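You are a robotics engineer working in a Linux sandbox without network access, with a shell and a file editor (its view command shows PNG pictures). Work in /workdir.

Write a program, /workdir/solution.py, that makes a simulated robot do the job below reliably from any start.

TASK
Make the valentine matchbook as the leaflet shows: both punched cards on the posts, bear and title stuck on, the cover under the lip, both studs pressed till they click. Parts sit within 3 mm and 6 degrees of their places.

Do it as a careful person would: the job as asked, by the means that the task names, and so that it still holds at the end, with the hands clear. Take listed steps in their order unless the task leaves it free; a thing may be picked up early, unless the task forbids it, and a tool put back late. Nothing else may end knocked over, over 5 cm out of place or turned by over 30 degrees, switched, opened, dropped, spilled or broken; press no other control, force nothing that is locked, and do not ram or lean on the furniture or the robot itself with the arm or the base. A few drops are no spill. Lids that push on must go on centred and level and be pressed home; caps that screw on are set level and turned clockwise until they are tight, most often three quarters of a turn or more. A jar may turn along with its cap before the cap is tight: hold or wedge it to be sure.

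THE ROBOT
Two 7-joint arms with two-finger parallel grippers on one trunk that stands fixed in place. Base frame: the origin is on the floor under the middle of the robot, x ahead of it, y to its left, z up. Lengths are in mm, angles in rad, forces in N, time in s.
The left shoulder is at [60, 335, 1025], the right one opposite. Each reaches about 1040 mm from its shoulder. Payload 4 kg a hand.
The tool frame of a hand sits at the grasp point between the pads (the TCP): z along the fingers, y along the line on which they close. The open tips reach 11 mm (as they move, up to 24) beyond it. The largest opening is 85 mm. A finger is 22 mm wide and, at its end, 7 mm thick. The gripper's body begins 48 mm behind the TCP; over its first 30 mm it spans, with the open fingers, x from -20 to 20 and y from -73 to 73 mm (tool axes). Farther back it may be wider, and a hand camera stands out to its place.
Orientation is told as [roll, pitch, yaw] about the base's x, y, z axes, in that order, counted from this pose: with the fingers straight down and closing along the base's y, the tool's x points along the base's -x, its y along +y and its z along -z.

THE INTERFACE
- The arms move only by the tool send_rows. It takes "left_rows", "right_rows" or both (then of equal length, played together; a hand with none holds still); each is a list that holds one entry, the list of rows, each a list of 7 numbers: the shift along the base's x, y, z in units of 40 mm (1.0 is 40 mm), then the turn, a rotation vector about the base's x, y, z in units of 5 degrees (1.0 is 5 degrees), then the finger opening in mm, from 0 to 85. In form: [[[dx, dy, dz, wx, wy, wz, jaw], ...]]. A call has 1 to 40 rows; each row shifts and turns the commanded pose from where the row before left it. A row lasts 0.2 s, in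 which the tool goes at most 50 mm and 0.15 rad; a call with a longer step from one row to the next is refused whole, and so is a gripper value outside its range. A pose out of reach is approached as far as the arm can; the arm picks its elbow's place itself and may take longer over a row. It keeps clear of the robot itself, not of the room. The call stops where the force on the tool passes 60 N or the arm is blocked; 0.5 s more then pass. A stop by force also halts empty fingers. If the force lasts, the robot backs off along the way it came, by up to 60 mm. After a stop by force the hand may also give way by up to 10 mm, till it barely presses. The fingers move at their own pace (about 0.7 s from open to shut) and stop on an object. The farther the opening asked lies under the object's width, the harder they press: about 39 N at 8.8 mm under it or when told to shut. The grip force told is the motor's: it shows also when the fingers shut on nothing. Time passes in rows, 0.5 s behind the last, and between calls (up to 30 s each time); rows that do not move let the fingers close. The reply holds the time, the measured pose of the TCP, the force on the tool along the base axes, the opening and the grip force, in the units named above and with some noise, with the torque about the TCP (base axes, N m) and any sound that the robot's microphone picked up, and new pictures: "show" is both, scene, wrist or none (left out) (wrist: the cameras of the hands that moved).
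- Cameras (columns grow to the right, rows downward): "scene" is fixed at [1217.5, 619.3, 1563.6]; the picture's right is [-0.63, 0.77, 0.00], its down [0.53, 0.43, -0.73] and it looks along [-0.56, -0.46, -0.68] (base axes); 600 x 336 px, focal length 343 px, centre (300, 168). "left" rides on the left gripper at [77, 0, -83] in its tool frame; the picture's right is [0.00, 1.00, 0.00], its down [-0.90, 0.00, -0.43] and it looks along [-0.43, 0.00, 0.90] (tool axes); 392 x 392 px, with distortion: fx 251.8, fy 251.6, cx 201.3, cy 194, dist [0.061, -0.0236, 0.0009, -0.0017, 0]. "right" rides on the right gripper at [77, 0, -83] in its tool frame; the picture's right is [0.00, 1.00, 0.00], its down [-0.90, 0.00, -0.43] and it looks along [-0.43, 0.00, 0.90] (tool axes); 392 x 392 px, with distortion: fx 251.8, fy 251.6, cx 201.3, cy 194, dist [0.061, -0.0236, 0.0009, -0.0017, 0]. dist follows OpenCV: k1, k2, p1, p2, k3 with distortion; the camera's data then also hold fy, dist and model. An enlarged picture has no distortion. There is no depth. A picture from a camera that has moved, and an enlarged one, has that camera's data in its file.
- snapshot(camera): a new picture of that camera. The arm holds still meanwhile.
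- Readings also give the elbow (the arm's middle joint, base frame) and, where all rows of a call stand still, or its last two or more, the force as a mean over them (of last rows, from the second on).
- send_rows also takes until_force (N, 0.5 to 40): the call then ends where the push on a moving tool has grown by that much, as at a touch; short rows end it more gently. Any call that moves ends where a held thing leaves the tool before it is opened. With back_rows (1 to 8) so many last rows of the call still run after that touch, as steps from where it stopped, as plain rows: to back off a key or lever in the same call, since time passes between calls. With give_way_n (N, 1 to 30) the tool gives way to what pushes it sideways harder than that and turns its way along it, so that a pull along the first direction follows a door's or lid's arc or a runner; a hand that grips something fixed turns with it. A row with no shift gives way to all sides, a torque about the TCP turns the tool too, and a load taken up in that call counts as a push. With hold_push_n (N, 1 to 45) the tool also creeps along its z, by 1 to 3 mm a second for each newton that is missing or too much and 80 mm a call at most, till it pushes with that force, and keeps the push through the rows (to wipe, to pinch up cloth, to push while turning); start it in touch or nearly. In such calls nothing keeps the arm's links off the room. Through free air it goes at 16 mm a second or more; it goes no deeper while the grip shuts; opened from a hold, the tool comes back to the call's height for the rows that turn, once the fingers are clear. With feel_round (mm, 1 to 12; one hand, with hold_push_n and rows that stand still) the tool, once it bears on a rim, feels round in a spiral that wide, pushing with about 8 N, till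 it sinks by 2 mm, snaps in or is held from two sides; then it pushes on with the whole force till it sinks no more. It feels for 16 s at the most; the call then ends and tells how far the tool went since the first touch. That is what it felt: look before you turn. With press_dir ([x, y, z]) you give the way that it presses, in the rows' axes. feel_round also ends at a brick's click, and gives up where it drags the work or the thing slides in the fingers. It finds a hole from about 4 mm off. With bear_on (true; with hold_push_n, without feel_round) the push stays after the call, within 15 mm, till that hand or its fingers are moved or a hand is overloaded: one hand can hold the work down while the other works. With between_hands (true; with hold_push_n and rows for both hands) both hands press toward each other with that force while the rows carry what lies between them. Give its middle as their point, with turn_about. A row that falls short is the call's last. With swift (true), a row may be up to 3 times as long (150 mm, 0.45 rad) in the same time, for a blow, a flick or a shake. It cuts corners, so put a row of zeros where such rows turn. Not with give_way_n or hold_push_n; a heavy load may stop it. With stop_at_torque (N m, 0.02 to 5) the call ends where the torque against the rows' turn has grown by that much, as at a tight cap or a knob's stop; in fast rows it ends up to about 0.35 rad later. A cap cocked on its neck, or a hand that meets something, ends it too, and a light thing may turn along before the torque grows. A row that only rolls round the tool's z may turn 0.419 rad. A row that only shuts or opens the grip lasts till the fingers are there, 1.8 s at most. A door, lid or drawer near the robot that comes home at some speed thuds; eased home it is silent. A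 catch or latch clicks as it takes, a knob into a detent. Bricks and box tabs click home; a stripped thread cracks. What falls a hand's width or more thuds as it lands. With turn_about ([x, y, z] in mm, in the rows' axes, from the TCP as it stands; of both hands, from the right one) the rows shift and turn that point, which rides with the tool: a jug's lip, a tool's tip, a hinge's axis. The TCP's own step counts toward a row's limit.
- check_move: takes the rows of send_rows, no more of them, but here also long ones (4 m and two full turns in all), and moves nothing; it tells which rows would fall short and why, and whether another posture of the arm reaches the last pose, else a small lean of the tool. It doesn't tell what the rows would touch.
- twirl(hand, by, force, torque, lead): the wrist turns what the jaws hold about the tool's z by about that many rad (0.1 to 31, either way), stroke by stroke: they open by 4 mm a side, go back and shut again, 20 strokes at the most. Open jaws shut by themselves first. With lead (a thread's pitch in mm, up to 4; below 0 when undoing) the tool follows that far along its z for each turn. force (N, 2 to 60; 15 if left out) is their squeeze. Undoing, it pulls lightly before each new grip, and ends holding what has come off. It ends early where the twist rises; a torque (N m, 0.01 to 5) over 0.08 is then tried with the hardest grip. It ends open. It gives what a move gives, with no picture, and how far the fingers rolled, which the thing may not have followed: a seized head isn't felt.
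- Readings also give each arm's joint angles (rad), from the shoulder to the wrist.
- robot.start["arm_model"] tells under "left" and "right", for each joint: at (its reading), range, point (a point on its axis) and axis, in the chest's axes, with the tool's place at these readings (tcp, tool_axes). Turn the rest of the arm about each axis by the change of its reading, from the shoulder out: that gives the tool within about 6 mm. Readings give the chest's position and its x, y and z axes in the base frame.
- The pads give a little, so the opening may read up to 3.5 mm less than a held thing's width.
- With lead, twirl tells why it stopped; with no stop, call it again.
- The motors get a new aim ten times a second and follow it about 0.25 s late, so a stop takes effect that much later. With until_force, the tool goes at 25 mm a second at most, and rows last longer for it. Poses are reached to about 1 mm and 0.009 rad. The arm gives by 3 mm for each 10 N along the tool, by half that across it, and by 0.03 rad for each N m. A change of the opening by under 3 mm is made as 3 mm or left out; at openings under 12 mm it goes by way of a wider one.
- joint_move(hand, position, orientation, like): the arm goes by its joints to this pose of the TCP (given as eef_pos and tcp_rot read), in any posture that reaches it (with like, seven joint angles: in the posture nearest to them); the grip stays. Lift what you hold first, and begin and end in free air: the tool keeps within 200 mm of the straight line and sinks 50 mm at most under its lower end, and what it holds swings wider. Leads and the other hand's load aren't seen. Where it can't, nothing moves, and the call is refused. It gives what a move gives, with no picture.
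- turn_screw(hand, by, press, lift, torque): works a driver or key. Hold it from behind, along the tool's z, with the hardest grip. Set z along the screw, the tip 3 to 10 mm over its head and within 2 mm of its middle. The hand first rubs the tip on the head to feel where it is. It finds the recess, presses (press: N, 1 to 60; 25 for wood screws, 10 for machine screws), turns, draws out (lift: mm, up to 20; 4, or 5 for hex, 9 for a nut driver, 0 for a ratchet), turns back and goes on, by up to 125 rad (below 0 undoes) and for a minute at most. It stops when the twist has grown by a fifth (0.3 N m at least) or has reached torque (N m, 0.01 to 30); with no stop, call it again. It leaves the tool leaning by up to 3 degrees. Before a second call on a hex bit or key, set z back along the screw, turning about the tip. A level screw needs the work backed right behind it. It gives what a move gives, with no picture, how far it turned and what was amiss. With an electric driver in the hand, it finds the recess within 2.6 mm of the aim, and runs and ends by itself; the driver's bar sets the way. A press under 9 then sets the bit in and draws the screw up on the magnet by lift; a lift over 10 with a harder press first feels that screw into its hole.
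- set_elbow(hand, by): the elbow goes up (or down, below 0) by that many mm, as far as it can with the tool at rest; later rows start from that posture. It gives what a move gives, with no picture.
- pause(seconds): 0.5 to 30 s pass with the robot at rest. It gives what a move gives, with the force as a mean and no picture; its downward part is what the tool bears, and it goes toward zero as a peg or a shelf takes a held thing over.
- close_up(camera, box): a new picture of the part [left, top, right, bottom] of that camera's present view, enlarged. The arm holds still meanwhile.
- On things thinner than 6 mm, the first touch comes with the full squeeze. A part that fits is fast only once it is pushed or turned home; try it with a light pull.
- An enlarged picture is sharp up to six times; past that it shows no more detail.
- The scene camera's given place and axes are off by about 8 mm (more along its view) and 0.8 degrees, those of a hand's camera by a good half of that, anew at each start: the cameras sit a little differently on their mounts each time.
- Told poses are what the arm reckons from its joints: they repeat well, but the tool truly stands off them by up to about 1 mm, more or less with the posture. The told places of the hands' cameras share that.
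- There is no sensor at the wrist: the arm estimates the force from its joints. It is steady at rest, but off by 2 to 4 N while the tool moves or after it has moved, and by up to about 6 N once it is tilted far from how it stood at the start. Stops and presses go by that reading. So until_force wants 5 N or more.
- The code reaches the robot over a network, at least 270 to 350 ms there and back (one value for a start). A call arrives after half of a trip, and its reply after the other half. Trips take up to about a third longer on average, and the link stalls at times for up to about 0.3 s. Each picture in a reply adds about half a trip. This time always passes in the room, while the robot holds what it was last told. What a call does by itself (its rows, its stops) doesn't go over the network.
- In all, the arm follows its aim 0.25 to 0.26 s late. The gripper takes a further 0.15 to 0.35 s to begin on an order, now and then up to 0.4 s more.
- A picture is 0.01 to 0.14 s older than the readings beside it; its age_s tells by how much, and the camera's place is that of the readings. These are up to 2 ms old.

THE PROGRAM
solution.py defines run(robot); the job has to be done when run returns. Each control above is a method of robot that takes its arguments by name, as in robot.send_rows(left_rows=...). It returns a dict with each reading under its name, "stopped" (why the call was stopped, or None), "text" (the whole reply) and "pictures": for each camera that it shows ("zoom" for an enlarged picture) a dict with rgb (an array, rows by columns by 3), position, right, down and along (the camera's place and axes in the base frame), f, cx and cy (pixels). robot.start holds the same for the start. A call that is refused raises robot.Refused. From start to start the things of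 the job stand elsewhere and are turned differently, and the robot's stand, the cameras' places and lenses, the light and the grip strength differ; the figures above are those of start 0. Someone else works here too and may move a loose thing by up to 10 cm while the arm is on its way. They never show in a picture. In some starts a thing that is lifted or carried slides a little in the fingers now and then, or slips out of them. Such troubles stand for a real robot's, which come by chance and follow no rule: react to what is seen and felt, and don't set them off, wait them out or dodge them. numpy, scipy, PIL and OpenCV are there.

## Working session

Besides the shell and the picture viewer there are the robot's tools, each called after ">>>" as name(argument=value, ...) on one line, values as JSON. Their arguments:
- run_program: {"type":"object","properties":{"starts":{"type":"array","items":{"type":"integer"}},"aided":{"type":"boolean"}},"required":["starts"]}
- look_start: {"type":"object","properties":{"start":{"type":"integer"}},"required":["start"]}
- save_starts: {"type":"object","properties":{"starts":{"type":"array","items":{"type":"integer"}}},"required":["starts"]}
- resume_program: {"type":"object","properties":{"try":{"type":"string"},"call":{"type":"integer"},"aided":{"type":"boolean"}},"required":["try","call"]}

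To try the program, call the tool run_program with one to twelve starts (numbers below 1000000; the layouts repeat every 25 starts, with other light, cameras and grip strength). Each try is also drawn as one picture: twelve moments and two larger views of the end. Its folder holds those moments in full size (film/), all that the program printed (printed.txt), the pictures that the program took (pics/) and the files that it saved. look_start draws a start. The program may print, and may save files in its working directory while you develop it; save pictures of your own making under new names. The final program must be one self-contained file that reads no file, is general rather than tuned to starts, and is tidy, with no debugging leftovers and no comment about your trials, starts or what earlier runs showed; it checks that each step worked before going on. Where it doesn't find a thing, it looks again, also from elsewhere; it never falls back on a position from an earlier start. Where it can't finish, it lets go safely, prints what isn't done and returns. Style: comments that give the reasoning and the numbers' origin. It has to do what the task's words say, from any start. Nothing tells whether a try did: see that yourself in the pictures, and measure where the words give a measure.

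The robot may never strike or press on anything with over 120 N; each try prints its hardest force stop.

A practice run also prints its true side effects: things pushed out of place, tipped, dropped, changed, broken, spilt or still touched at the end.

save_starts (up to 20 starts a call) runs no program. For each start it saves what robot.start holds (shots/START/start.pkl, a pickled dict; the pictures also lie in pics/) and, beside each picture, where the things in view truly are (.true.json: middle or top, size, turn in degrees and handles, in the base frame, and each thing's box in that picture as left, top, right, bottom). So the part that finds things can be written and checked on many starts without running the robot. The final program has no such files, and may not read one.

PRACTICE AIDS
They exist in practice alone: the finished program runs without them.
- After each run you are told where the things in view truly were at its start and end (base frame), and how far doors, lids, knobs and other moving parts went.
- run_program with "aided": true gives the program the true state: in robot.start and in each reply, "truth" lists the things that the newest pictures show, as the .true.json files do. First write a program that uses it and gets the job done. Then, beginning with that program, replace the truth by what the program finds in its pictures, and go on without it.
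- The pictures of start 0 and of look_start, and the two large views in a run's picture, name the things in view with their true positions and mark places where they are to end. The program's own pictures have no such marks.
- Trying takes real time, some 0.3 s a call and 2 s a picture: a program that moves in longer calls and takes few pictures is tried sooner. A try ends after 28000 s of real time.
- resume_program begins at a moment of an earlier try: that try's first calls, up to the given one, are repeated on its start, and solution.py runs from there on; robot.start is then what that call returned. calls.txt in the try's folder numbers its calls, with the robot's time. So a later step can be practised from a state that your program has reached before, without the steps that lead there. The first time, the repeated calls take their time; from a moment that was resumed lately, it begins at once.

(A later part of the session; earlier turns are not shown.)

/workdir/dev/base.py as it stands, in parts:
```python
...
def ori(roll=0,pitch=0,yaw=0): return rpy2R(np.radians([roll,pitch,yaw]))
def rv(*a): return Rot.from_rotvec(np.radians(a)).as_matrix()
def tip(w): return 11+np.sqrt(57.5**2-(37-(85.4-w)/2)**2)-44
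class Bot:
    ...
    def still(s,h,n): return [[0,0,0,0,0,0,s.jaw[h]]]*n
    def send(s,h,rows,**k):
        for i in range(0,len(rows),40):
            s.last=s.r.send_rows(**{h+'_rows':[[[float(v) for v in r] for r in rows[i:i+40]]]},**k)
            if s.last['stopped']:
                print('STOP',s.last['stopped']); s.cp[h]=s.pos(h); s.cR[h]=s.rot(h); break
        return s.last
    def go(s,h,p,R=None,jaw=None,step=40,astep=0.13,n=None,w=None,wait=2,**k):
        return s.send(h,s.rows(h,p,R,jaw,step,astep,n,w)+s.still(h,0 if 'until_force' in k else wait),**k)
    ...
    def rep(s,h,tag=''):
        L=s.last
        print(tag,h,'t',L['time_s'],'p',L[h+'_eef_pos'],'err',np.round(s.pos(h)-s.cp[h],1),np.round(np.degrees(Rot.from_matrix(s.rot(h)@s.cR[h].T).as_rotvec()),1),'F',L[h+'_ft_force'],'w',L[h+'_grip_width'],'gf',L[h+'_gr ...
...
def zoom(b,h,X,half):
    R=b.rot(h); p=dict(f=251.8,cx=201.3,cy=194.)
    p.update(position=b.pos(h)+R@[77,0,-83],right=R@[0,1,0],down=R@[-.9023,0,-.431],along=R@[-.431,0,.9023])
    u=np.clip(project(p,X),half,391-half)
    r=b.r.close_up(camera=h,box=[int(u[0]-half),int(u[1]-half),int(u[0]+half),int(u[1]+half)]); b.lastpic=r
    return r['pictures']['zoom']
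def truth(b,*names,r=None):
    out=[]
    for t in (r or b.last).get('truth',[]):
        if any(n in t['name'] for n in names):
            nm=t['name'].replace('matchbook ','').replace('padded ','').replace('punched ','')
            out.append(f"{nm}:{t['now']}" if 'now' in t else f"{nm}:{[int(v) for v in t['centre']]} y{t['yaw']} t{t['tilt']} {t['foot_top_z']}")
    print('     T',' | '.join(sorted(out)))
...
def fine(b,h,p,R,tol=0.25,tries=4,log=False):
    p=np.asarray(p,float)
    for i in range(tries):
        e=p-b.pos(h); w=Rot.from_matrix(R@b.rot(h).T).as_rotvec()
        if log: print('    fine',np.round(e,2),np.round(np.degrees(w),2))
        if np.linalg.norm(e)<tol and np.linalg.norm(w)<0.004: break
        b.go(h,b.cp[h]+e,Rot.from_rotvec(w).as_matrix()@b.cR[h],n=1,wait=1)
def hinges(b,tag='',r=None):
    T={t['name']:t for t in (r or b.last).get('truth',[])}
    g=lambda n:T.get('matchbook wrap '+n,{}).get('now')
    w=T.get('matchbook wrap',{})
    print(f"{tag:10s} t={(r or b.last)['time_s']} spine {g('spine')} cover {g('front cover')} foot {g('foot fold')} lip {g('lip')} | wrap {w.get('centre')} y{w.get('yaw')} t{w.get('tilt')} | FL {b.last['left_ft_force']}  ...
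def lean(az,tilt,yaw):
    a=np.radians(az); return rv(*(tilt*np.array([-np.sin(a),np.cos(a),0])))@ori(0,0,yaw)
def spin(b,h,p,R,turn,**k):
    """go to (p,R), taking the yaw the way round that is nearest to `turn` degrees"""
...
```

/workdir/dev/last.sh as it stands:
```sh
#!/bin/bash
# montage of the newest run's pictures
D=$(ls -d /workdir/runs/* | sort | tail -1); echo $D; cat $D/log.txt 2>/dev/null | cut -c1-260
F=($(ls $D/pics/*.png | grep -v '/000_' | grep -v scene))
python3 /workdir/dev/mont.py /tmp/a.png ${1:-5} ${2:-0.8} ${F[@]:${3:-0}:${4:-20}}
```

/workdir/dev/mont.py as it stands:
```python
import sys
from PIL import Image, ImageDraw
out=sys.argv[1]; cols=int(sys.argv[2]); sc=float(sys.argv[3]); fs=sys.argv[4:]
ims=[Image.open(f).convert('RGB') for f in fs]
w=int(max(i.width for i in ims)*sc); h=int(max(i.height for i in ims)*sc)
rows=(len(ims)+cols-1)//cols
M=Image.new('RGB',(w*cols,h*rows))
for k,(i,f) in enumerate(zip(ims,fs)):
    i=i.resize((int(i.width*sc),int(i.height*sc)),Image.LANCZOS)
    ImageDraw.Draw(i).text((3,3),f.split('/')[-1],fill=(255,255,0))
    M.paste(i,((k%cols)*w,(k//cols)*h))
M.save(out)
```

>>> resume_program(try="014_start0", call=72, aided=true)

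```text
start 0: the program ran to its end; ended at 224 s after 34 calls; force stops 0; side effects: mb book lip is still touched; mb book cover is still touched; picture: runs/018_start0/film.png
truly, at the start (base frame, mm): blue punched card middle [675.0, 155.0, 771.0], turned 178.0 degrees; pink punched card middle [675.0, -275.0, 771.0], turned -178.0 degrees; padded bear sticker middle [580.0, 139.0, 771.0], turned -180.0 degrees; padded title sticker middle [580.0, -295.0, 771.0], turned -180.0 degrees; red press stud middle [496.0, -331.0, 757.0], turned -90.0 degrees; red press stud middle [743.0, -141.0, 758.0], turned -2.0 degrees; matchbook wrap lip middle [640.0, 41.0, 768.0], turned to 0.0 degrees (shut 90.0, open 0.0); matchbook wrap front cover middle [640.0, -133.0, 768.0], turned to -0.0 degrees (shut 90.0, open 0.0); matchbook wrap foot fold middle [640.0, 26.0, 768.0], turned to 0.0 degrees (shut 90.0, open 0.0); matchbook wrap spine middle [640.0, -85.0, 768.0], turned to -0.0 degrees (shut 90.0, open 0.0); matchbook wrap middle [640.0, -30.0, 768.0], turned -180.0 degrees; grey project board middle [635.0, -60.0, 760.0], turned -90.0 degrees
truly, at the end (base frame, mm): red press stud middle [743.0, -141.0, 758.0], turned -2.0 degrees; matchbook wrap front cover middle [641.0, -37.0, 775.0], turned to 97.6 degrees (shut 90.0, open 0.0); matchbook wrap middle [641.0, -29.0, 768.0], turned -180.0 degrees; matchbook wrap foot fold middle [641.0, 21.0, 772.0], turned to 119.8 degrees (shut 90.0, open 0.0); matchbook wrap lip middle [641.0, 8.0, 778.0], turned to 45.5 degrees (shut 90.0, open 0.0); grey project board middle [635.0, -60.0, 760.0], turned -90.0 degrees; matchbook wrap spine middle [641.0, -81.0, 772.0], turned to 83.1 degrees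 (shut 90.0, open 0.0); floral card scrap middle [836.0, -203.0, 756.0], turned -92.0 degrees; decorated library card middle [918.0, -128.0, 765.0], turned -68.0 degrees; black craft mat middle [949.0, -100.0, 753.0], turned -90.0 degrees; envelope cutout middle [913.0, 135.0, 757.0], turned -90.0 degrees; scoring board middle [970.0, -87.0, 762.0], turned -89.0 degrees; black jar lid middle [963.0, 58.0, 769.0], turned -89.0 degrees; heart matchbook middle [1009.0, -38.0, 772.0], turned -89.0 degrees; heart matchbook cover middle [1009.0, -38.0, 776.0], turned to -0.0 degrees (shut 0.0, open 165.0); blank library card middle [955.0, 165.0, 756.0], turned -71.0 degrees
truly, parts that move: matchbook wrap lip turns from 90 (shut) to 0 (open) degrees: 0 at the start, 0 to 45.8 on the way, 45.5 at the end; matchbook wrap front cover turns from 90 (shut) to 0 (open) degrees: -0 at the start, -0 to 97.7 on the way, 97.6 at the end; matchbook wrap foot fold turns from 90 (shut) to 0 (open) degrees: 0 at the start, 0 to 123.8 on the way, 119.8 at the end; matchbook wrap spine turns from 90 (shut) to 0 (open) degrees: -0 at the start, -0.1 to 118.1 on the way, 83.1 at the end; heart matchbook cover turns from 0 (shut) to 165 (open) degrees: -0 at the start, -0 to -0 on the way, -0 at the end
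```

```bash
cd /workdir && dev/last.sh 4 1 14 24
```

```text
/workdir/runs/018_start0
STOP stopped in row 10 (left hand): the force on the tool changed by as much as was asked; the commanded pose now lies on the row's line, as far along as the tool got
press left t 141.3 p [633.8, 23.9, 795.0] err [ 0.2 -0.3  4. ] [ 0.2 -0.1 -0.1] F [-1.7, 0.2, 7.0] w 0.0 gf 28.8 []
 right t 149.2 p [640.8, -180.6, 791.6] err [-0.2 -0.7 -0.3] [ 0.2  0.1 -0.1] F [0.3, 0.4, 1.9] w 29.9 gf 0.1 []
(118, 10)  t=155.8 spine 118.1 cover 9.2 foot 0.1 lip 0.0 | wrap [641.0, -30.0, 768.0] y-180.0 t0 | FL [-0.5, -0.8, 6.5] FR [-0.1, -2.0, 4.4]
(77, 3)    t=159.4 spine 77.3 cover 2.6 foot 0.1 lip 0.0 | wrap [641.0, -30.0, 768.0] y-180.0 t0 | FL [-0.4, -0.9, 6.5] FR [-0.2, 0.7, 3.0]
(77, 3)    t=162.5 spine 77.3 cover 2.2 foot 0.1 lip 0.0 | wrap [641.0, -30.0, 768.0] y-180.0 t0 | FL [-0.2, -1.0, 6.3] FR [-1.1, 0.1, 5.2]
(0, 80)    t=165.6 spine 5.9 cover 73.1 foot 0.1 lip 0.0 | wrap [641.0, -30.0, 768.0] y-180.0 t0 | FL [-0.1, -1.1, 6.4] FR [1.2, -0.8, 5.6]
(0, 98)    t=168.2 spine -0.1 cover 97.5 foot 0.1 lip -0.0 | wrap [641.0, -30.0, 768.0] y-180.0 t0 | FL [0.0, -1.4, 6.3] FR [0.5, -0.4, 4.8]
(52, 46)   t=170.7 spine 41.1 cover 56.9 foot 0.1 lip -0.0 | wrap [641.0, -30.0, 768.0] y-180.0 t0 | FL [-0.1, -1.1, 6.4] FR [-0.1, -1.8, 2.1]
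(52, 46)   t=173.4 spine 41.8 cover 56.1 foot 0.1 lip -0.0 | wrap [641.0, -30.0, 768.0] y-180.0 t0 | FL [-0.1, -1.1, 6.4] FR [2.1, 0.7, 2.4]
(70, 70)   t=176.8 spine 65.0 cover 75.0 foot 0.1 lip -0.0 | wrap [641.0, -30.0, 768.0] y-180.0 t0 | FL [-0.1, -1.1, 6.2] FR [0.8, -0.1, 2.9]
(72, 72)   t=179.7 spine 67.4 cover 76.9 foot 0.1 lip -0.0 | wrap [641.0, -30.0, 768.0] y-180.0 t0 | FL [-0.2, -1.0, 6.5] FR [-0.1, 1.3, 4.0]
(78, 78)   t=181.7 spine 73.0 cover 81.7 foot 0.1 lip -0.0 | wrap [641.0, -30.0, 768.0] y-180.0 t0 | FL [-0.1, -1.1, 6.4] FR [1.9, 1.2, 4.2]
left off   t=184.6 spine 72.9 cover 81.4 foot 0.2 lip -0.0 | wrap [641.0, -29.0, 768.0] y-180.0 t0 | FL [-0.5, -1.5, -0.4] FR [1.9, 1.0, 4.2]
(85, 85)   t=186.5 spine 80.8 cover 87.7 foot 0.2 lip -0.0 | wrap [641.0, -29.0, 768.0] y-180.0 t0 | FL [-0.5, -1.5, -0.4] FR [0.9, 0.6, 3.6]
STOP stopped in row 18 (right hand): the force on the tool changed by as much as was asked; the commanded pose now lies on the row's line, as far along as the tool got
down       t=191.3 spine 85.9 cover 94.9 foot 0.2 lip -0.0 | wrap [640.0, -29.0, 768.0] y-180.0 t0 | FL [-0.4, -1.6, -0.4] FR [1.5, 0.4, 5.2]
 right t 191.3 p [641.4, -36.3, 795.1] err [0. 0. 0.] [0. 0. 0.] F [1.5, 0.4, 5.2] w 0.0 gf 29.5 []
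down3      t=194.0 spine 86.4 cover 94.7 foot 0.2 lip -0.0 | wrap [641.0, -29.0, 768.0] y-180.0 t0 | FL [-0.5, -1.6, -0.3] FR [-0.9, -1.1, 13.3]
 right t 194.0 p [641.5, -36.2, 794.7] err [0.1 0.1 5.6] [ 0.3 -0.2  0.1] F [-0.9, -1.1, 13.3] w 0.0 gf 29.0 []
 left t 198.1 p [618.7, 79.2, 845.9] err [-0.   0.1 -0.9] [-0.1 -0.1 -0.5] F [-0.6, 1.4, -1.0] w 29.9 gf 0.1 []
 left t 202.4 p [618.5, 63.8, 791.6] err [-0.2  0.7 -0.2] [-0.1 -0.1 -0.5] F [-1.3, 0.6, 1.3] w 29.9 gf 0.0 []
under      t=202.4 spine 86.9 cover 94.3 foot 0.2 lip -0.0 | wrap [641.0, -29.0, 768.0] y-180.0 t0 | FL [-1.3, 0.6, 1.3] FR [-0.6, -0.8, 13.3]
lip        t=205.5 spine 87.0 cover 94.1 foot 38.9 lip 10.4 | wrap [641.0, -29.0, 768.0] y-180.0 t0 | FL [-0.2, 0.6, 0.2] FR [-0.4, -0.7, 13.2]
lip        t=208.3 spine 87.1 cover 94.0 foot 85.2 lip 7.2 | wrap [641.0, -29.0, 768.0] y-180.0 t0 | FL [1.7, 2.1, 1.3] FR [-0.4, -0.6, 13.2]
lip        t=210.8 spine 83.9 cover 97.2 foot 122.4 lip 16.9 | wrap [641.0, -29.0, 768.0] y-180.0 t0 | FL [-0.3, 1.1, 2.8] FR [-0.5, -1.1, 13.3]
lip        t=213.9 spine 83.9 cover 97.2 foot 121.9 lip 13.8 | wrap [641.0, -29.0, 768.0] y-180.0 t0 | FL [-0.2, 2.3, 0.5] FR [-0.4, -0.9, 13.3]
lip        t=216.7 spine 83.6 cover 97.5 foot 123.8 lip 19.5 | wrap [641.0, -29.0, 768.0] y-180.0 t0 | FL [-1.6, 1.6, -1.0] FR [-0.4, -0.9, 13.3]
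STOP stopped in row 11 (left hand): the force on the tool changed by as much as was asked; the commanded pose now lies on the row's line, as far along as the tool got
down       t=220.0 spine 83.1 cover 97.7 foot 119.7 lip 45.8 | wrap [641.0, -29.0, 768.0] y-180.0 t0 | FL [-2.7, -0.3, 1.4] FR [1.3, 0.4, 5.3]
 left t 220.0 p [614.4, 26.3, 797.6] err [0. 0. 0.] [0. 0. 0.] F [-2.7, -0.3, 1.4] w 0.0 gf 28.8 []
down3      t=222.1 spine 83.1 cover 97.7 foot 119.9 lip 45.2 | wrap [641.0, -29.0, 768.0] y-180.0 t0 | FL [-3.5, 0.4, 4.7] FR [1.6, 0.5, 4.9]
 left t 222.1 p [614.4, 26.3, 797.3] err [0.  0.  2.7] [-0.2 -0.2 -0.1] F [-3.5, 0.4, 4.7] w 0.0 gf 29.2 []
```

View /tmp/a.png

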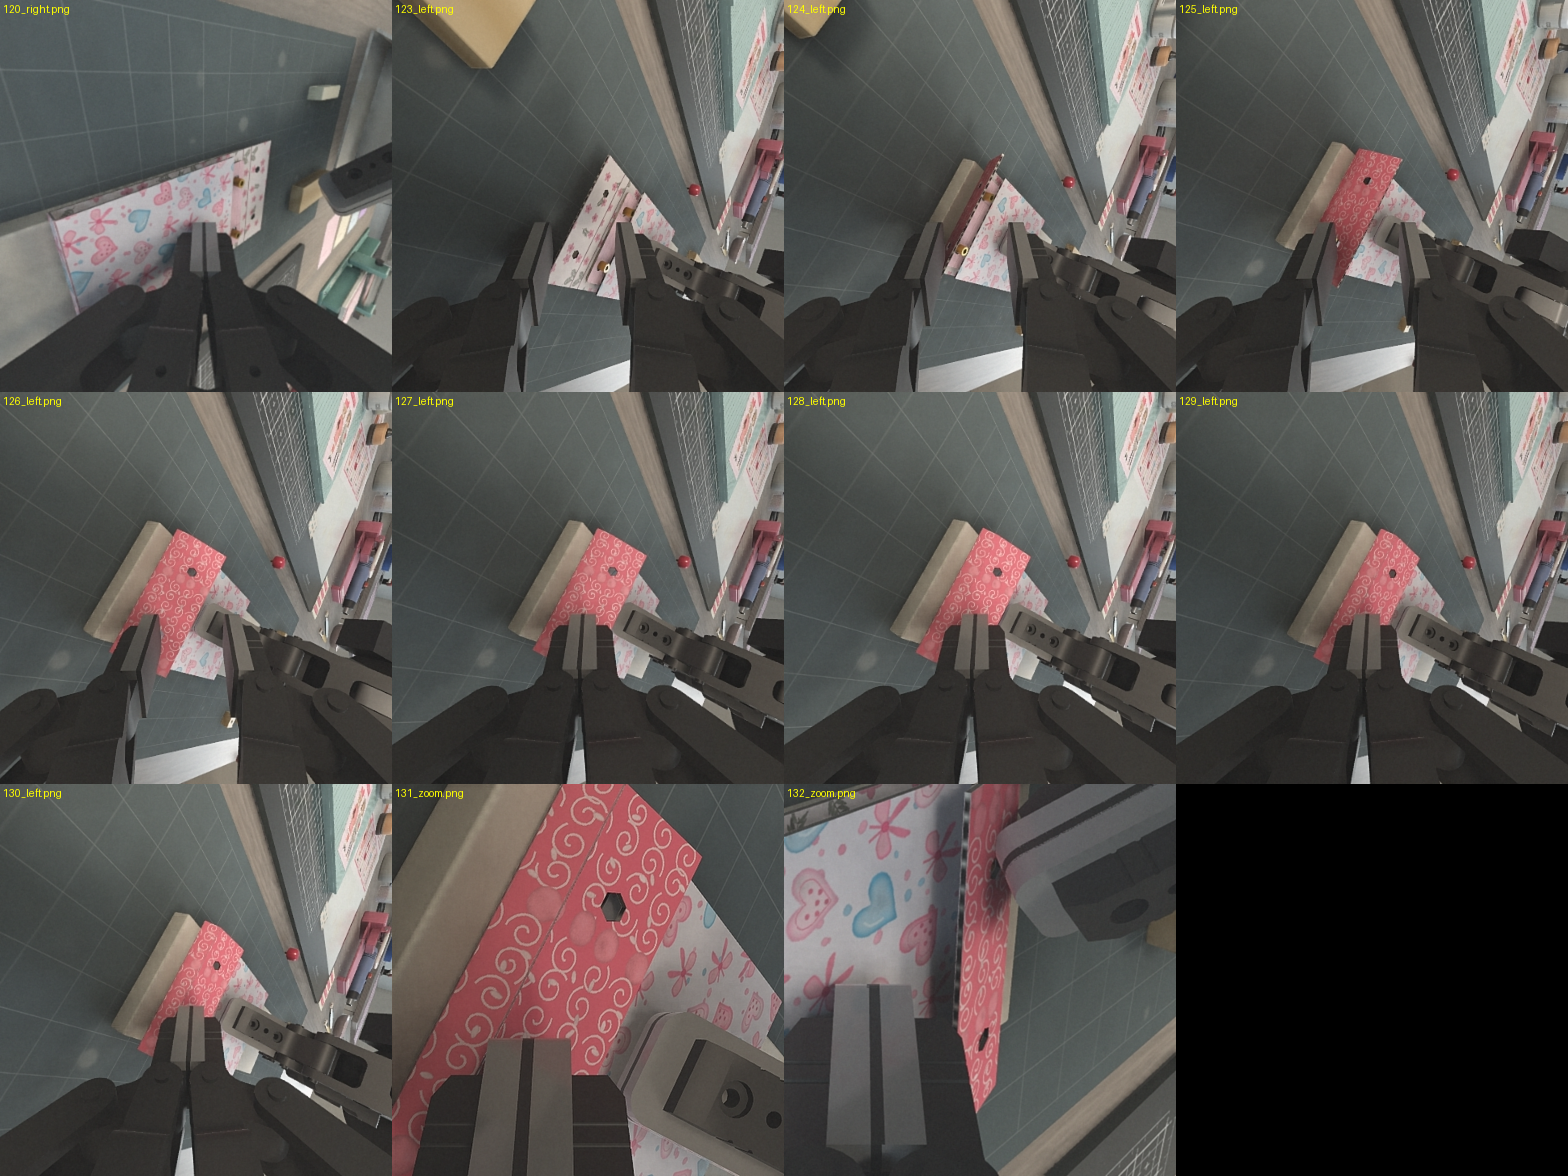

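```bash
cd /workdir && tail -3 runs/018_start0/calls.txt; cat > dev/e1.py <<'EOF'
def run(robot):
    b=Bot(robot); b.jaw['right']=0; b.jaw['left']=0
    W=np.array([641,-29.4,0])
    b.go('right',b.cp['right']-[0,0,6],step=2); hinges(b,'hold')
    h='left'
    b.go(h,b.cp[h]-[0,0,3],step=1)
    for i in range(5):
        b.go(h,b.cp[h]+[0,1,0],step=0.5); zoom(b,h,W+[18,43,777],33); hinges(b,'drag%d'%i,r=b.lastpic); b.rep(h)
    g='right'
    b.go(g,b.cp[g]+[0,-10,25],step=6); zoom(b,h,W+[18,43,777],33); hinges(b,'let go',r=b.lastpic)
    R=lean(-90,25,-270)
    b.go(g,[680,-130,900]); spin(b,g,[700,-140,880],R,-270,jaw=30); b.rep(g)
    def at(p,w=14): return np.asarray(p,float)-R@[9,0,tip(w)]
    b.go(g,at([743,-141,780]),R,step=20); b.go(g,at([743,-141,758.5]),R,step=8); fine(b,g,at([743,-141,758.5]),R); zoom(b,g,[743,-141,761],40); truth(b,'stud',r=b.lastpic); b.rep(g)
    b.go(g,b.cp[g],jaw=0,n=5); b.rep(g); zoom(b,g,[743,-141,761],40); truth(b,'stud',r=b.lastpic)
    b.go(g,at([743,-141,810]),R,step=10); b.go(g,at(W+[18,43,800]),R,step=25)
    P=at(W+[18,43,788.5]); b.go(g,P,R,step=6); fine(b,g,P,R); zoom(b,h,W+[18,43,780],33); zoom(b,g,W+[18,43,780],33); truth(b,'stud',r=b.lastpic); b.rep(g); b.rep(h)
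EOF
cat dev/base.py dev/e1.py > solution.py
```

```text
104 222.1 s send_rows
105 222.8 s close_up
106 223.3 s close_up
```

>>> resume_program(try="018_start0", call=106, aided=true)

```text
start 0: the program crashed; ended at 229 s after 4 calls; force stops 0; side effects: mb book lip is still touched; mb book cover is still touched; picture: runs/019_start0/film.png
truly, at the start (base frame, mm): blue punched card middle [675.0, 155.0, 771.0], turned 178.0 degrees; pink punched card middle [675.0, -275.0, 771.0], turned -178.0 degrees; padded bear sticker middle [580.0, 139.0, 771.0], turned -180.0 degrees; padded title sticker middle [580.0, -295.0, 771.0], turned -180.0 degrees; red press stud middle [496.0, -331.0, 757.0], turned -90.0 degrees; red press stud middle [743.0, -141.0, 758.0], turned -2.0 degrees; matchbook wrap lip middle [640.0, 41.0, 768.0], turned to 0.0 degrees (shut 90.0, open 0.0); matchbook wrap front cover middle [640.0, -133.0, 768.0], turned to -0.0 degrees (shut 90.0, open 0.0); matchbook wrap foot fold middle [640.0, 26.0, 768.0], turned to 0.0 degrees (shut 90.0, open 0.0); matchbook wrap spine middle [640.0, -85.0, 768.0], turned to -0.0 degrees (shut 90.0, open 0.0); matchbook wrap middle [640.0, -30.0, 768.0], turned -180.0 degrees; grey project board middle [635.0, -60.0, 760.0], turned -90.0 degrees
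truly, at the end (base frame, mm): blue punched card middle [641.0, -28.0, 770.0], turned -180.0 degrees; pink punched card middle [641.0, -27.0, 771.0], turned -179.0 degrees; padded bear sticker middle [640.0, -38.0, 773.0], turned 175.0 degrees; matchbook wrap front cover middle [641.0, -37.0, 774.0], turned to 97.4 degrees (shut 90.0, open 0.0); matchbook wrap middle [641.0, -29.0, 768.0], turned -180.0 degrees; matchbook wrap foot fold middle [641.0, 21.0, 772.0], turned to 119.0 degrees (shut 90.0, open 0.0); matchbook wrap lip middle [641.0, 8.0, 778.0], turned to 48.1 degrees (shut 90.0, open 0.0); grey project board middle [635.0, -60.0, 760.0], turned -90.0 degrees; matchbook wrap spine middle [641.0, -81.0, 772.0], turned to 83.7 degrees (shut 90.0, open 0.0); floral card scrap middle [836.0, -203.0, 756.0], turned -92.0 degrees; decorated library card middle [918.0, -128.0, 765.0], turned -68.0 degrees; black craft mat middle [949.0, -100.0, 753.0], turned -90.0 degrees; envelope cutout middle [913.0, 135.0, 757.0], turned -90.0 degrees; scoring board middle [970.0, -87.0, 762.0], turned -89.0 degrees; black jar lid middle [963.0, 58.0, 769.0], turned -89.0 degrees; heart matchbook middle [1009.0, -38.0, 772.0], turned -89.0 degrees
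truly, parts that move: matchbook wrap lip turns from 90 (shut) to 0 (open) degrees: 0 at the start, 0 to 48.1 on the way, 48.1 at the end; matchbook wrap front cover turns from 90 (shut) to 0 (open) degrees: -0 at the start, -0 to 97.7 on the way, 97.4 at the end; matchbook wrap foot fold turns from 90 (shut) to 0 (open) degrees: 0 at the start, 0 to 123.8 on the way, 119 at the end; matchbook wrap spine turns from 90 (shut) to 0 (open) degrees: -0 at the start, -0.1 to 118.1 on the way, 83.7 at the end
Traceback (most recent call last):
  File "solution.py", line 92, in run
    b.go(h,b.cp[h]+[0,1,0],step=0.5); zoom(b,h,W+[18,43,777],33); hinges(b,'drag%d'%i,r=b.lastpic); b.rep(h)
                                                                  ~~~~~~^^^^^^^^^^^^^^^^^^^^^^^^^^
  File "solution.py", line 74, in hinges
    print(f"{tag:10s} t={(r or b.last)['time_s']} spine {g('spine')} cover {g('front cover')} foot {g('foot fold')} lip {g('lip')} | wrap {w.get('centre')} y{w.get('yaw')} t{w.get('tilt')} | FL {b.last['left_ft_force']} FR {b.last['right_ft_force']}")
                         ~~~~~~~~~~~~~^^^^^^^^^^
KeyError: 'time_s'
```

```bash
cd /workdir && dev/last.sh 4 1 0 24
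```

```text
/workdir/runs/019_start0
hold       t=225.2 spine 83.6 cover 97.5 foot 119.7 lip 45.8 | wrap [641.0, -29.0, 768.0] y-180.0 t0 | FL [-3.2, 0.2, 4.2] FR [-0.6, -1.1, 13.1]
```

View /tmp/a.png

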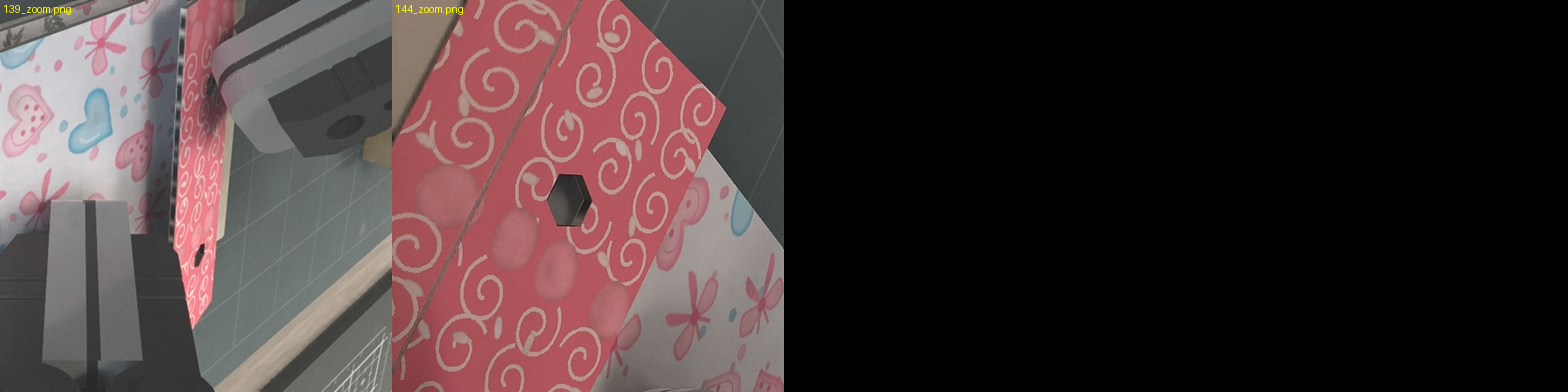

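```bash
cd /workdir && sed -i "s/t={(r or b.last)\['time_s'\]}/t={b.last['time_s']}/" dev/base.py && sed -i 's/for i in range(5):/for i in range(6):/' dev/e1.py && cat dev/base.py dev/e1.py > solution.py
```

```text
(no output)
```

>>> resume_program(try="018_start0", call=106, aided=true)

```text
start 0: the program ran to its end; ended at 280 s after 37 calls; force stops 0; side effects: mb book lip is still touched; mb stud1 is still touched; picture: runs/020_start0/film.png
truly, at the start (base frame, mm): blue punched card middle [675.0, 155.0, 771.0], turned 178.0 degrees; pink punched card middle [675.0, -275.0, 771.0], turned -178.0 degrees; padded bear sticker middle [580.0, 139.0, 771.0], turned -180.0 degrees; padded title sticker middle [580.0, -295.0, 771.0], turned -180.0 degrees; red press stud middle [496.0, -331.0, 757.0], turned -90.0 degrees; red press stud middle [743.0, -141.0, 758.0], turned -2.0 degrees; matchbook wrap lip middle [640.0, 41.0, 768.0], turned to 0.0 degrees (shut 90.0, open 0.0); matchbook wrap front cover middle [640.0, -133.0, 768.0], turned to -0.0 degrees (shut 90.0, open 0.0); matchbook wrap foot fold middle [640.0, 26.0, 768.0], turned to 0.0 degrees (shut 90.0, open 0.0); matchbook wrap spine middle [640.0, -85.0, 768.0], turned to -0.0 degrees (shut 90.0, open 0.0); matchbook wrap middle [640.0, -30.0, 768.0], turned -180.0 degrees; grey project board middle [635.0, -60.0, 760.0], turned -90.0 degrees
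truly, at the end (base frame, mm): red press stud middle [660.0, 14.0, 788.0], turned -1.0 degrees; matchbook wrap foot fold middle [641.0, 22.0, 772.0], turned to 113.1 degrees (shut 90.0, open 0.0); matchbook wrap lip middle [641.0, 10.0, 777.0], turned to 62.9 degrees (shut 90.0, open 0.0); matchbook wrap middle [641.0, -28.0, 768.0], turned -180.0 degrees; matchbook wrap front cover middle [641.0, -37.0, 776.0], turned to 97.9 degrees (shut 90.0, open 0.0); grey project board middle [635.0, -60.0, 760.0], turned -90.0 degrees; floral card scrap middle [836.0, -203.0, 756.0], turned -92.0 degrees; envelope cutout middle [913.0, 135.0, 757.0], turned -90.0 degrees; decorated library card middle [918.0, -128.0, 765.0], turned -68.0 degrees; black jar lid middle [963.0, 58.0, 769.0], turned -89.0 degrees; black craft mat middle [949.0, -100.0, 753.0], turned -90.0 degrees; scoring board middle [970.0, -87.0, 762.0], turned -89.0 degrees; blank library card middle [955.0, 165.0, 756.0], turned -71.0 degrees; heart matchbook middle [1009.0, -38.0, 772.0], turned -89.0 degrees; heart matchbook cover middle [1009.0, -38.0, 776.0], turned to -0.0 degrees (shut 0.0, open 165.0); cow print matchbook middle [1007.0, 97.0, 760.0], turned -89.0 degrees
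truly, parts that move: matchbook wrap lip turns from 90 (shut) to 0 (open) degrees: 0 at the start, 0 to 62.9 on the way, 62.9 at the end; matchbook wrap front cover turns from 90 (shut) to 0 (open) degrees: -0 at the start, -0 to 101.7 on the way, 97.9 at the end; matchbook wrap foot fold turns from 90 (shut) to 0 (open) degrees: 0 at the start, 0 to 119.8 on the way, 113.1 at the end; matchbook wrap spine turns from 90 (shut) to 0 (open) degrees: -0 at the start, -0 to 84.1 on the way, 81.7 at the end; heart matchbook cover turns from 0 (shut) to 165 (open) degrees: -0 at the start, -0 to -0 on the way, -0 at the end
```

```bash
cd /workdir && dev/last.sh 4 1 1 24
```

```text
/workdir/runs/020_start0
hold       t=225.2 spine 83.6 cover 97.5 foot 119.7 lip 45.8 | wrap [641.0, -29.0, 768.0] y-180.0 t0 | FL [-3.2, 0.2, 4.2] FR [-0.6, -1.1, 13.1]
drag0      t=228.7 spine 83.7 cover 97.4 foot 119.0 lip 48.0 | wrap [641.0, -29.0, 768.0] y-180.0 t0 | FL [-4.4, 1.4, 8.8] FR [-0.3, -0.9, 13.0]
 left t 228.7 p [614.8, 26.4, 796.3] err [ 0.3 -1.   2.2] [-0.2 -0.2  0. ] F [-4.4, 1.4, 8.8] w 0.0 gf 28.9 []
drag1      t=230.8 spine 83.8 cover 97.3 foot 118.9 lip 48.4 | wrap [641.0, -29.0, 768.0] y-180.0 t0 | FL [-3.1, -0.8, 8.2] FR [-0.3, -0.9, 13.1]
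 left t 230.8 p [615.8, 27.2, 796.4] err [ 1.3 -1.2  2.3] [-0.2 -0.2  0. ] F [-3.1, -0.8, 8.2] w 0.0 gf 29.0 []
drag2      t=232.8 spine 83.9 cover 97.2 foot 118.7 lip 48.8 | wrap [641.0, -29.0, 768.0] y-180.0 t0 | FL [-1.6, -2.1, 7.8] FR [-0.3, -0.8, 13.0]
 left t 232.8 p [615.8, 27.2, 796.4] err [ 1.3 -2.2  2.3] [-0.2 -0.3  0.1] F [-1.6, -2.1, 7.8] w 0.0 gf 29.1 []
drag3      t=234.9 spine 84.0 cover 97.1 foot 117.8 lip 51.5 | wrap [641.0, -29.0, 768.0] y-180.0 t0 | FL [-1.3, -3.6, 7.3] FR [-0.6, -1.0, 13.4]
 left t 234.9 p [615.7, 27.6, 796.2] err [ 1.2 -2.8  2.1] [-0.3 -0.3  0. ] F [-1.3, -3.6, 7.3] w 0.0 gf 28.5 []
drag4      t=237.0 spine 84.1 cover 97.1 foot 117.4 lip 52.6 | wrap [641.0, -29.0, 768.0] y-180.0 t0 | FL [-2.1, -4.0, 7.5] FR [-0.4, -0.8, 13.3]
 left t 237.0 p [615.5, 27.9, 796.2] err [ 1.  -3.5  2.1] [-0.2 -0.2 -0.1] F [-2.1, -4.0, 7.5] w 0.0 gf 29.0 []
drag5      t=239.1 spine 84.1 cover 97.0 foot 117.3 lip 52.8 | wrap [641.0, -29.0, 768.0] y-180.0 t0 | FL [-0.5, -3.6, 7.4] FR [-0.4, -0.7, 13.2]
 left t 239.1 p [615.0, 29.8, 795.6] err [ 0.5 -2.6  1.5] [-0.3 -0.3  0.1] F [-0.5, -3.6, 7.4] w 0.0 gf 28.3 []
let go     t=241.8 spine 77.2 cover 101.7 foot 116.5 lip 55.1 | wrap [641.0, -28.0, 768.0] y-180.0 t0 | FL [-1.8, -1.2, 7.9] FR [0.2, 1.7, 2.2]
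 right t 254.1 p [700.6, -137.8, 879.7] err [ 0.6  2.2 -0.3] [0.1 0.  0.1] F [0.1, -0.4, 1.9] w 29.9 gf 0.0 []
     T red press stud:[743, -141, 758] y-2.0 t0 [750.0, 766.0]
 right t 263.0 p [742.9, -143.5, 784.7] err [0.1 2.6 0. ] [ 0.1 -0.2 -0.1] F [2.1, -0.4, 2.9] w 29.9 gf 0.0 []
 right t 266.3 p [742.9, -143.5, 784.7] err [0.1 2.6 0. ] [ 0.1 -0.2 -0.1] F [2.4, -0.2, 3.7] w 13.5 gf 39.1 []
     T red press stud:[743, -141, 758] y-2.0 t1 [750.0, 766.0]
     T red press stud:[660, 14, 788] y-1.0 t1 [780.0, 796.0]
 right t 278.5 p [659.5, 11.4, 814.3] err [ 0.   2.1 -0.1] [ 0.1 -0.4 -0.2] F [-1.5, -1.7, -0.3] w 13.5 gf 38.8 []
 left t 278.5 p [615.0, 31.2, 795.2] err [ 0.5 -1.2  1.1] [-0.1 -0.1  0.1] F [-2.1, -0.2, 7.4] w 0.0 gf 28.5 []
```

View /tmp/a.png

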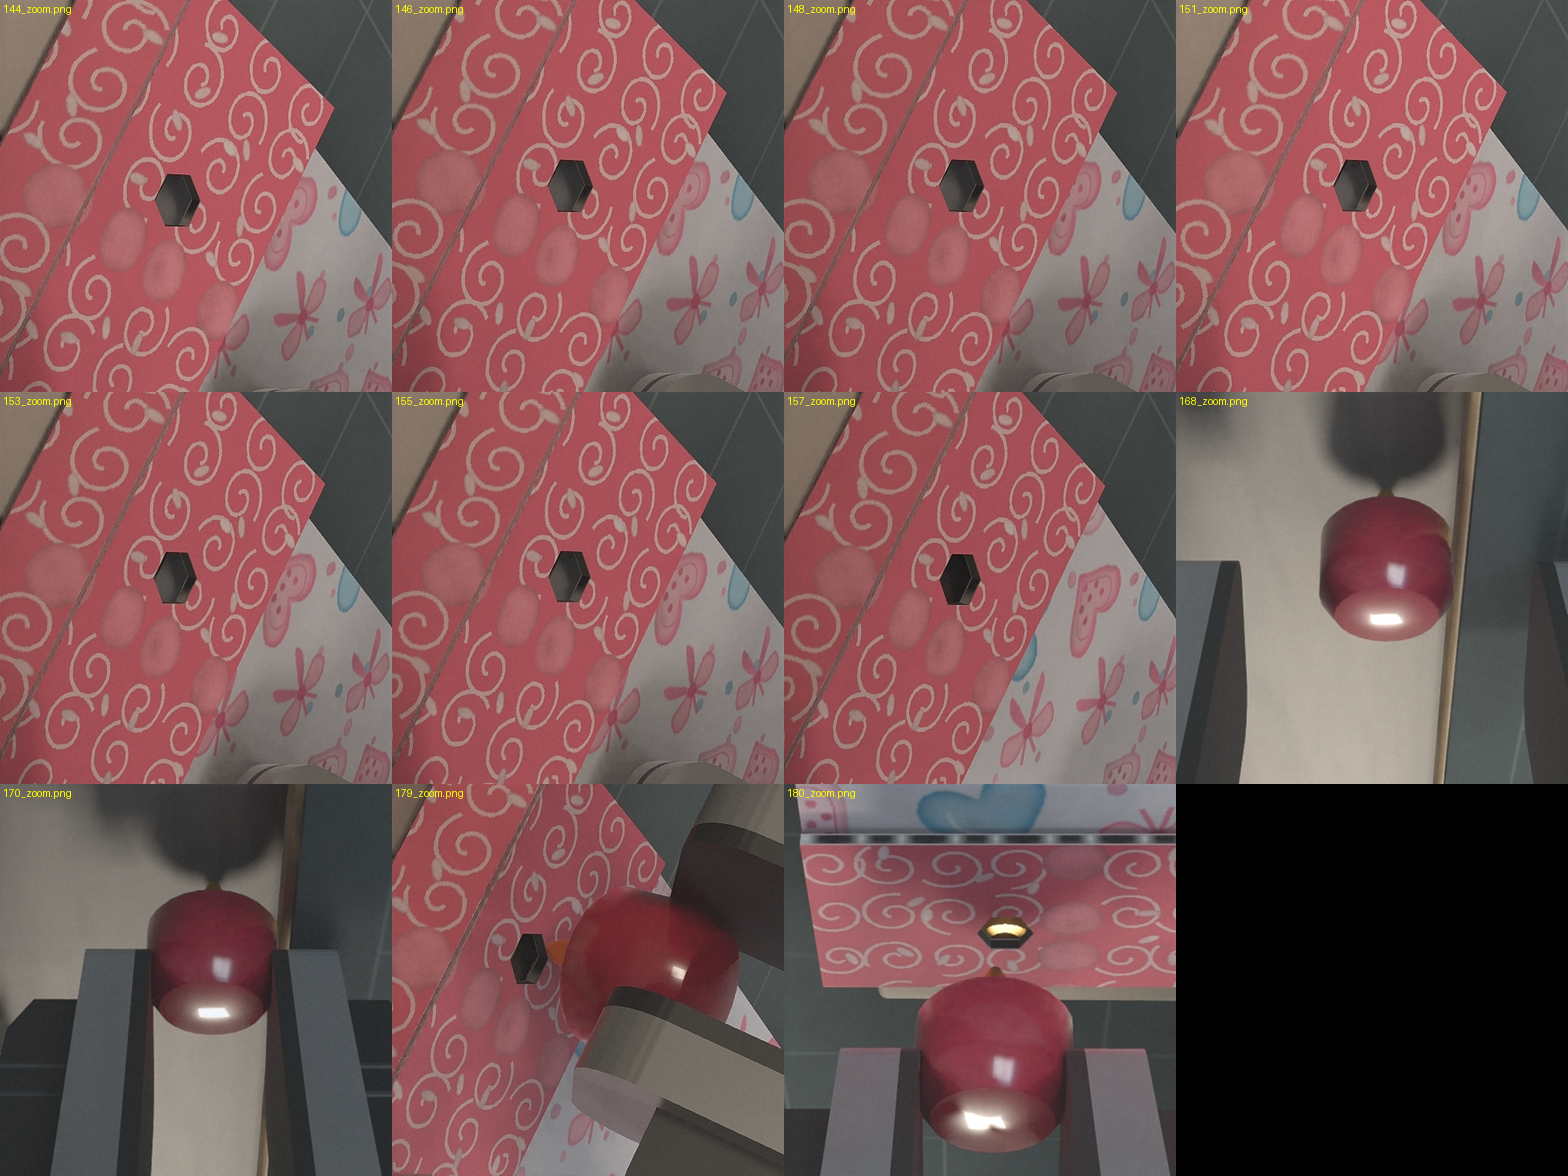

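```bash
cd /workdir && grep -n "19[0-9]\." runs/018_start0/calls.txt; cat > dev/e1.py <<'EOF'
def run(robot):
    b=Bot(robot); b.jaw['right']=0; b.jaw['left']=0
    W=np.array([641,-29.3,0]); h='left'; X=-20
    def pose(y,z,roll,w,out=0):
        R=rv(-roll,0,0)@ori(0,-30,0)@rv(0,0,180); return W+[X,y,z]-R@[-11,-w/2-out,tip(w)],R,w
    def lip(t1,t2,d,roll,w,off=0.5,out=0):
        a=np.radians(t1); c=np.radians(t1+t2)
        return pose(52+8*np.cos(a)+d*np.cos(c)+off*np.sin(c),768.5+8*np.sin(a)+d*np.sin(c)-off*np.cos(c),roll,w,out)
    def path(L,step=3,astep=0.1):
        rows=[]
        for k in L: rows+=b.rows(h,*lip(*k),step=step,astep=astep)
        b.send(h,rows+b.still(h,2),show='both'); hinges(b,str(L[-1][:2])); b.rep(h,'      ')
    b.go(h,*pose(95,810,40,30)); b.go(h,*pose(88,764.5,40,30),step=12); fine(b,h,*pose(88,764.5,40,30)[:2]); b.go(h,*pose(78.5,764,40,30),step=3,show='both'); b.rep(h); hinges(b,'under')
    path([(3,3,18,40,30,3.5),(10,8,17,40,30,2.5),(22,12,15,40,30,1.5),(38,12,13,40,30)]+[(c-8,8,13,40,30) for c in (65,80,95,110,120)])
    path([(95,7,13,30,30),(85,5,12,20,30),(77,3,11,10,30)])
    path([(77,3,11,10,w) for w in (20,10,0,0,0)],step=3)
    path([(t,80-t,11,10,0) for t in (60,40,20,0)],step=2)
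    path([(0,c,11,90-c,0) for c in (90,100)])
    path([(t,100-t,11,-10,0) for t in (20,35,50)],step=2)
    path([(50,50,11,-10,w) for w in (10,20,30)],step=3)
    path([(56,56,12,5,30),(62,62,13,25,30),(70,70,13,40,30)])
    path([(70,70,13,40,w) for w in (20,10,0,0,0)],step=3)
    path([(78,78,10,40,0,0.5,7)])
    path([(85,85,9,40,0,0.5,7)],step=1)
    b.go(h,b.cp[h]-[0,0,5],step=1,show='both',wait=3); hinges(b,'down'); b.rep(h)
    zoom(b,h,W+[18,43,777],33)
    zoom(b,'right',W+[5,43,777],60)
EOF
cat dev/base.py dev/e1.py > solution.py
```

```text
93:93 191.3 s send_rows
94:94 194.0 s send_rows
95:95 198.1 s send_rows
```

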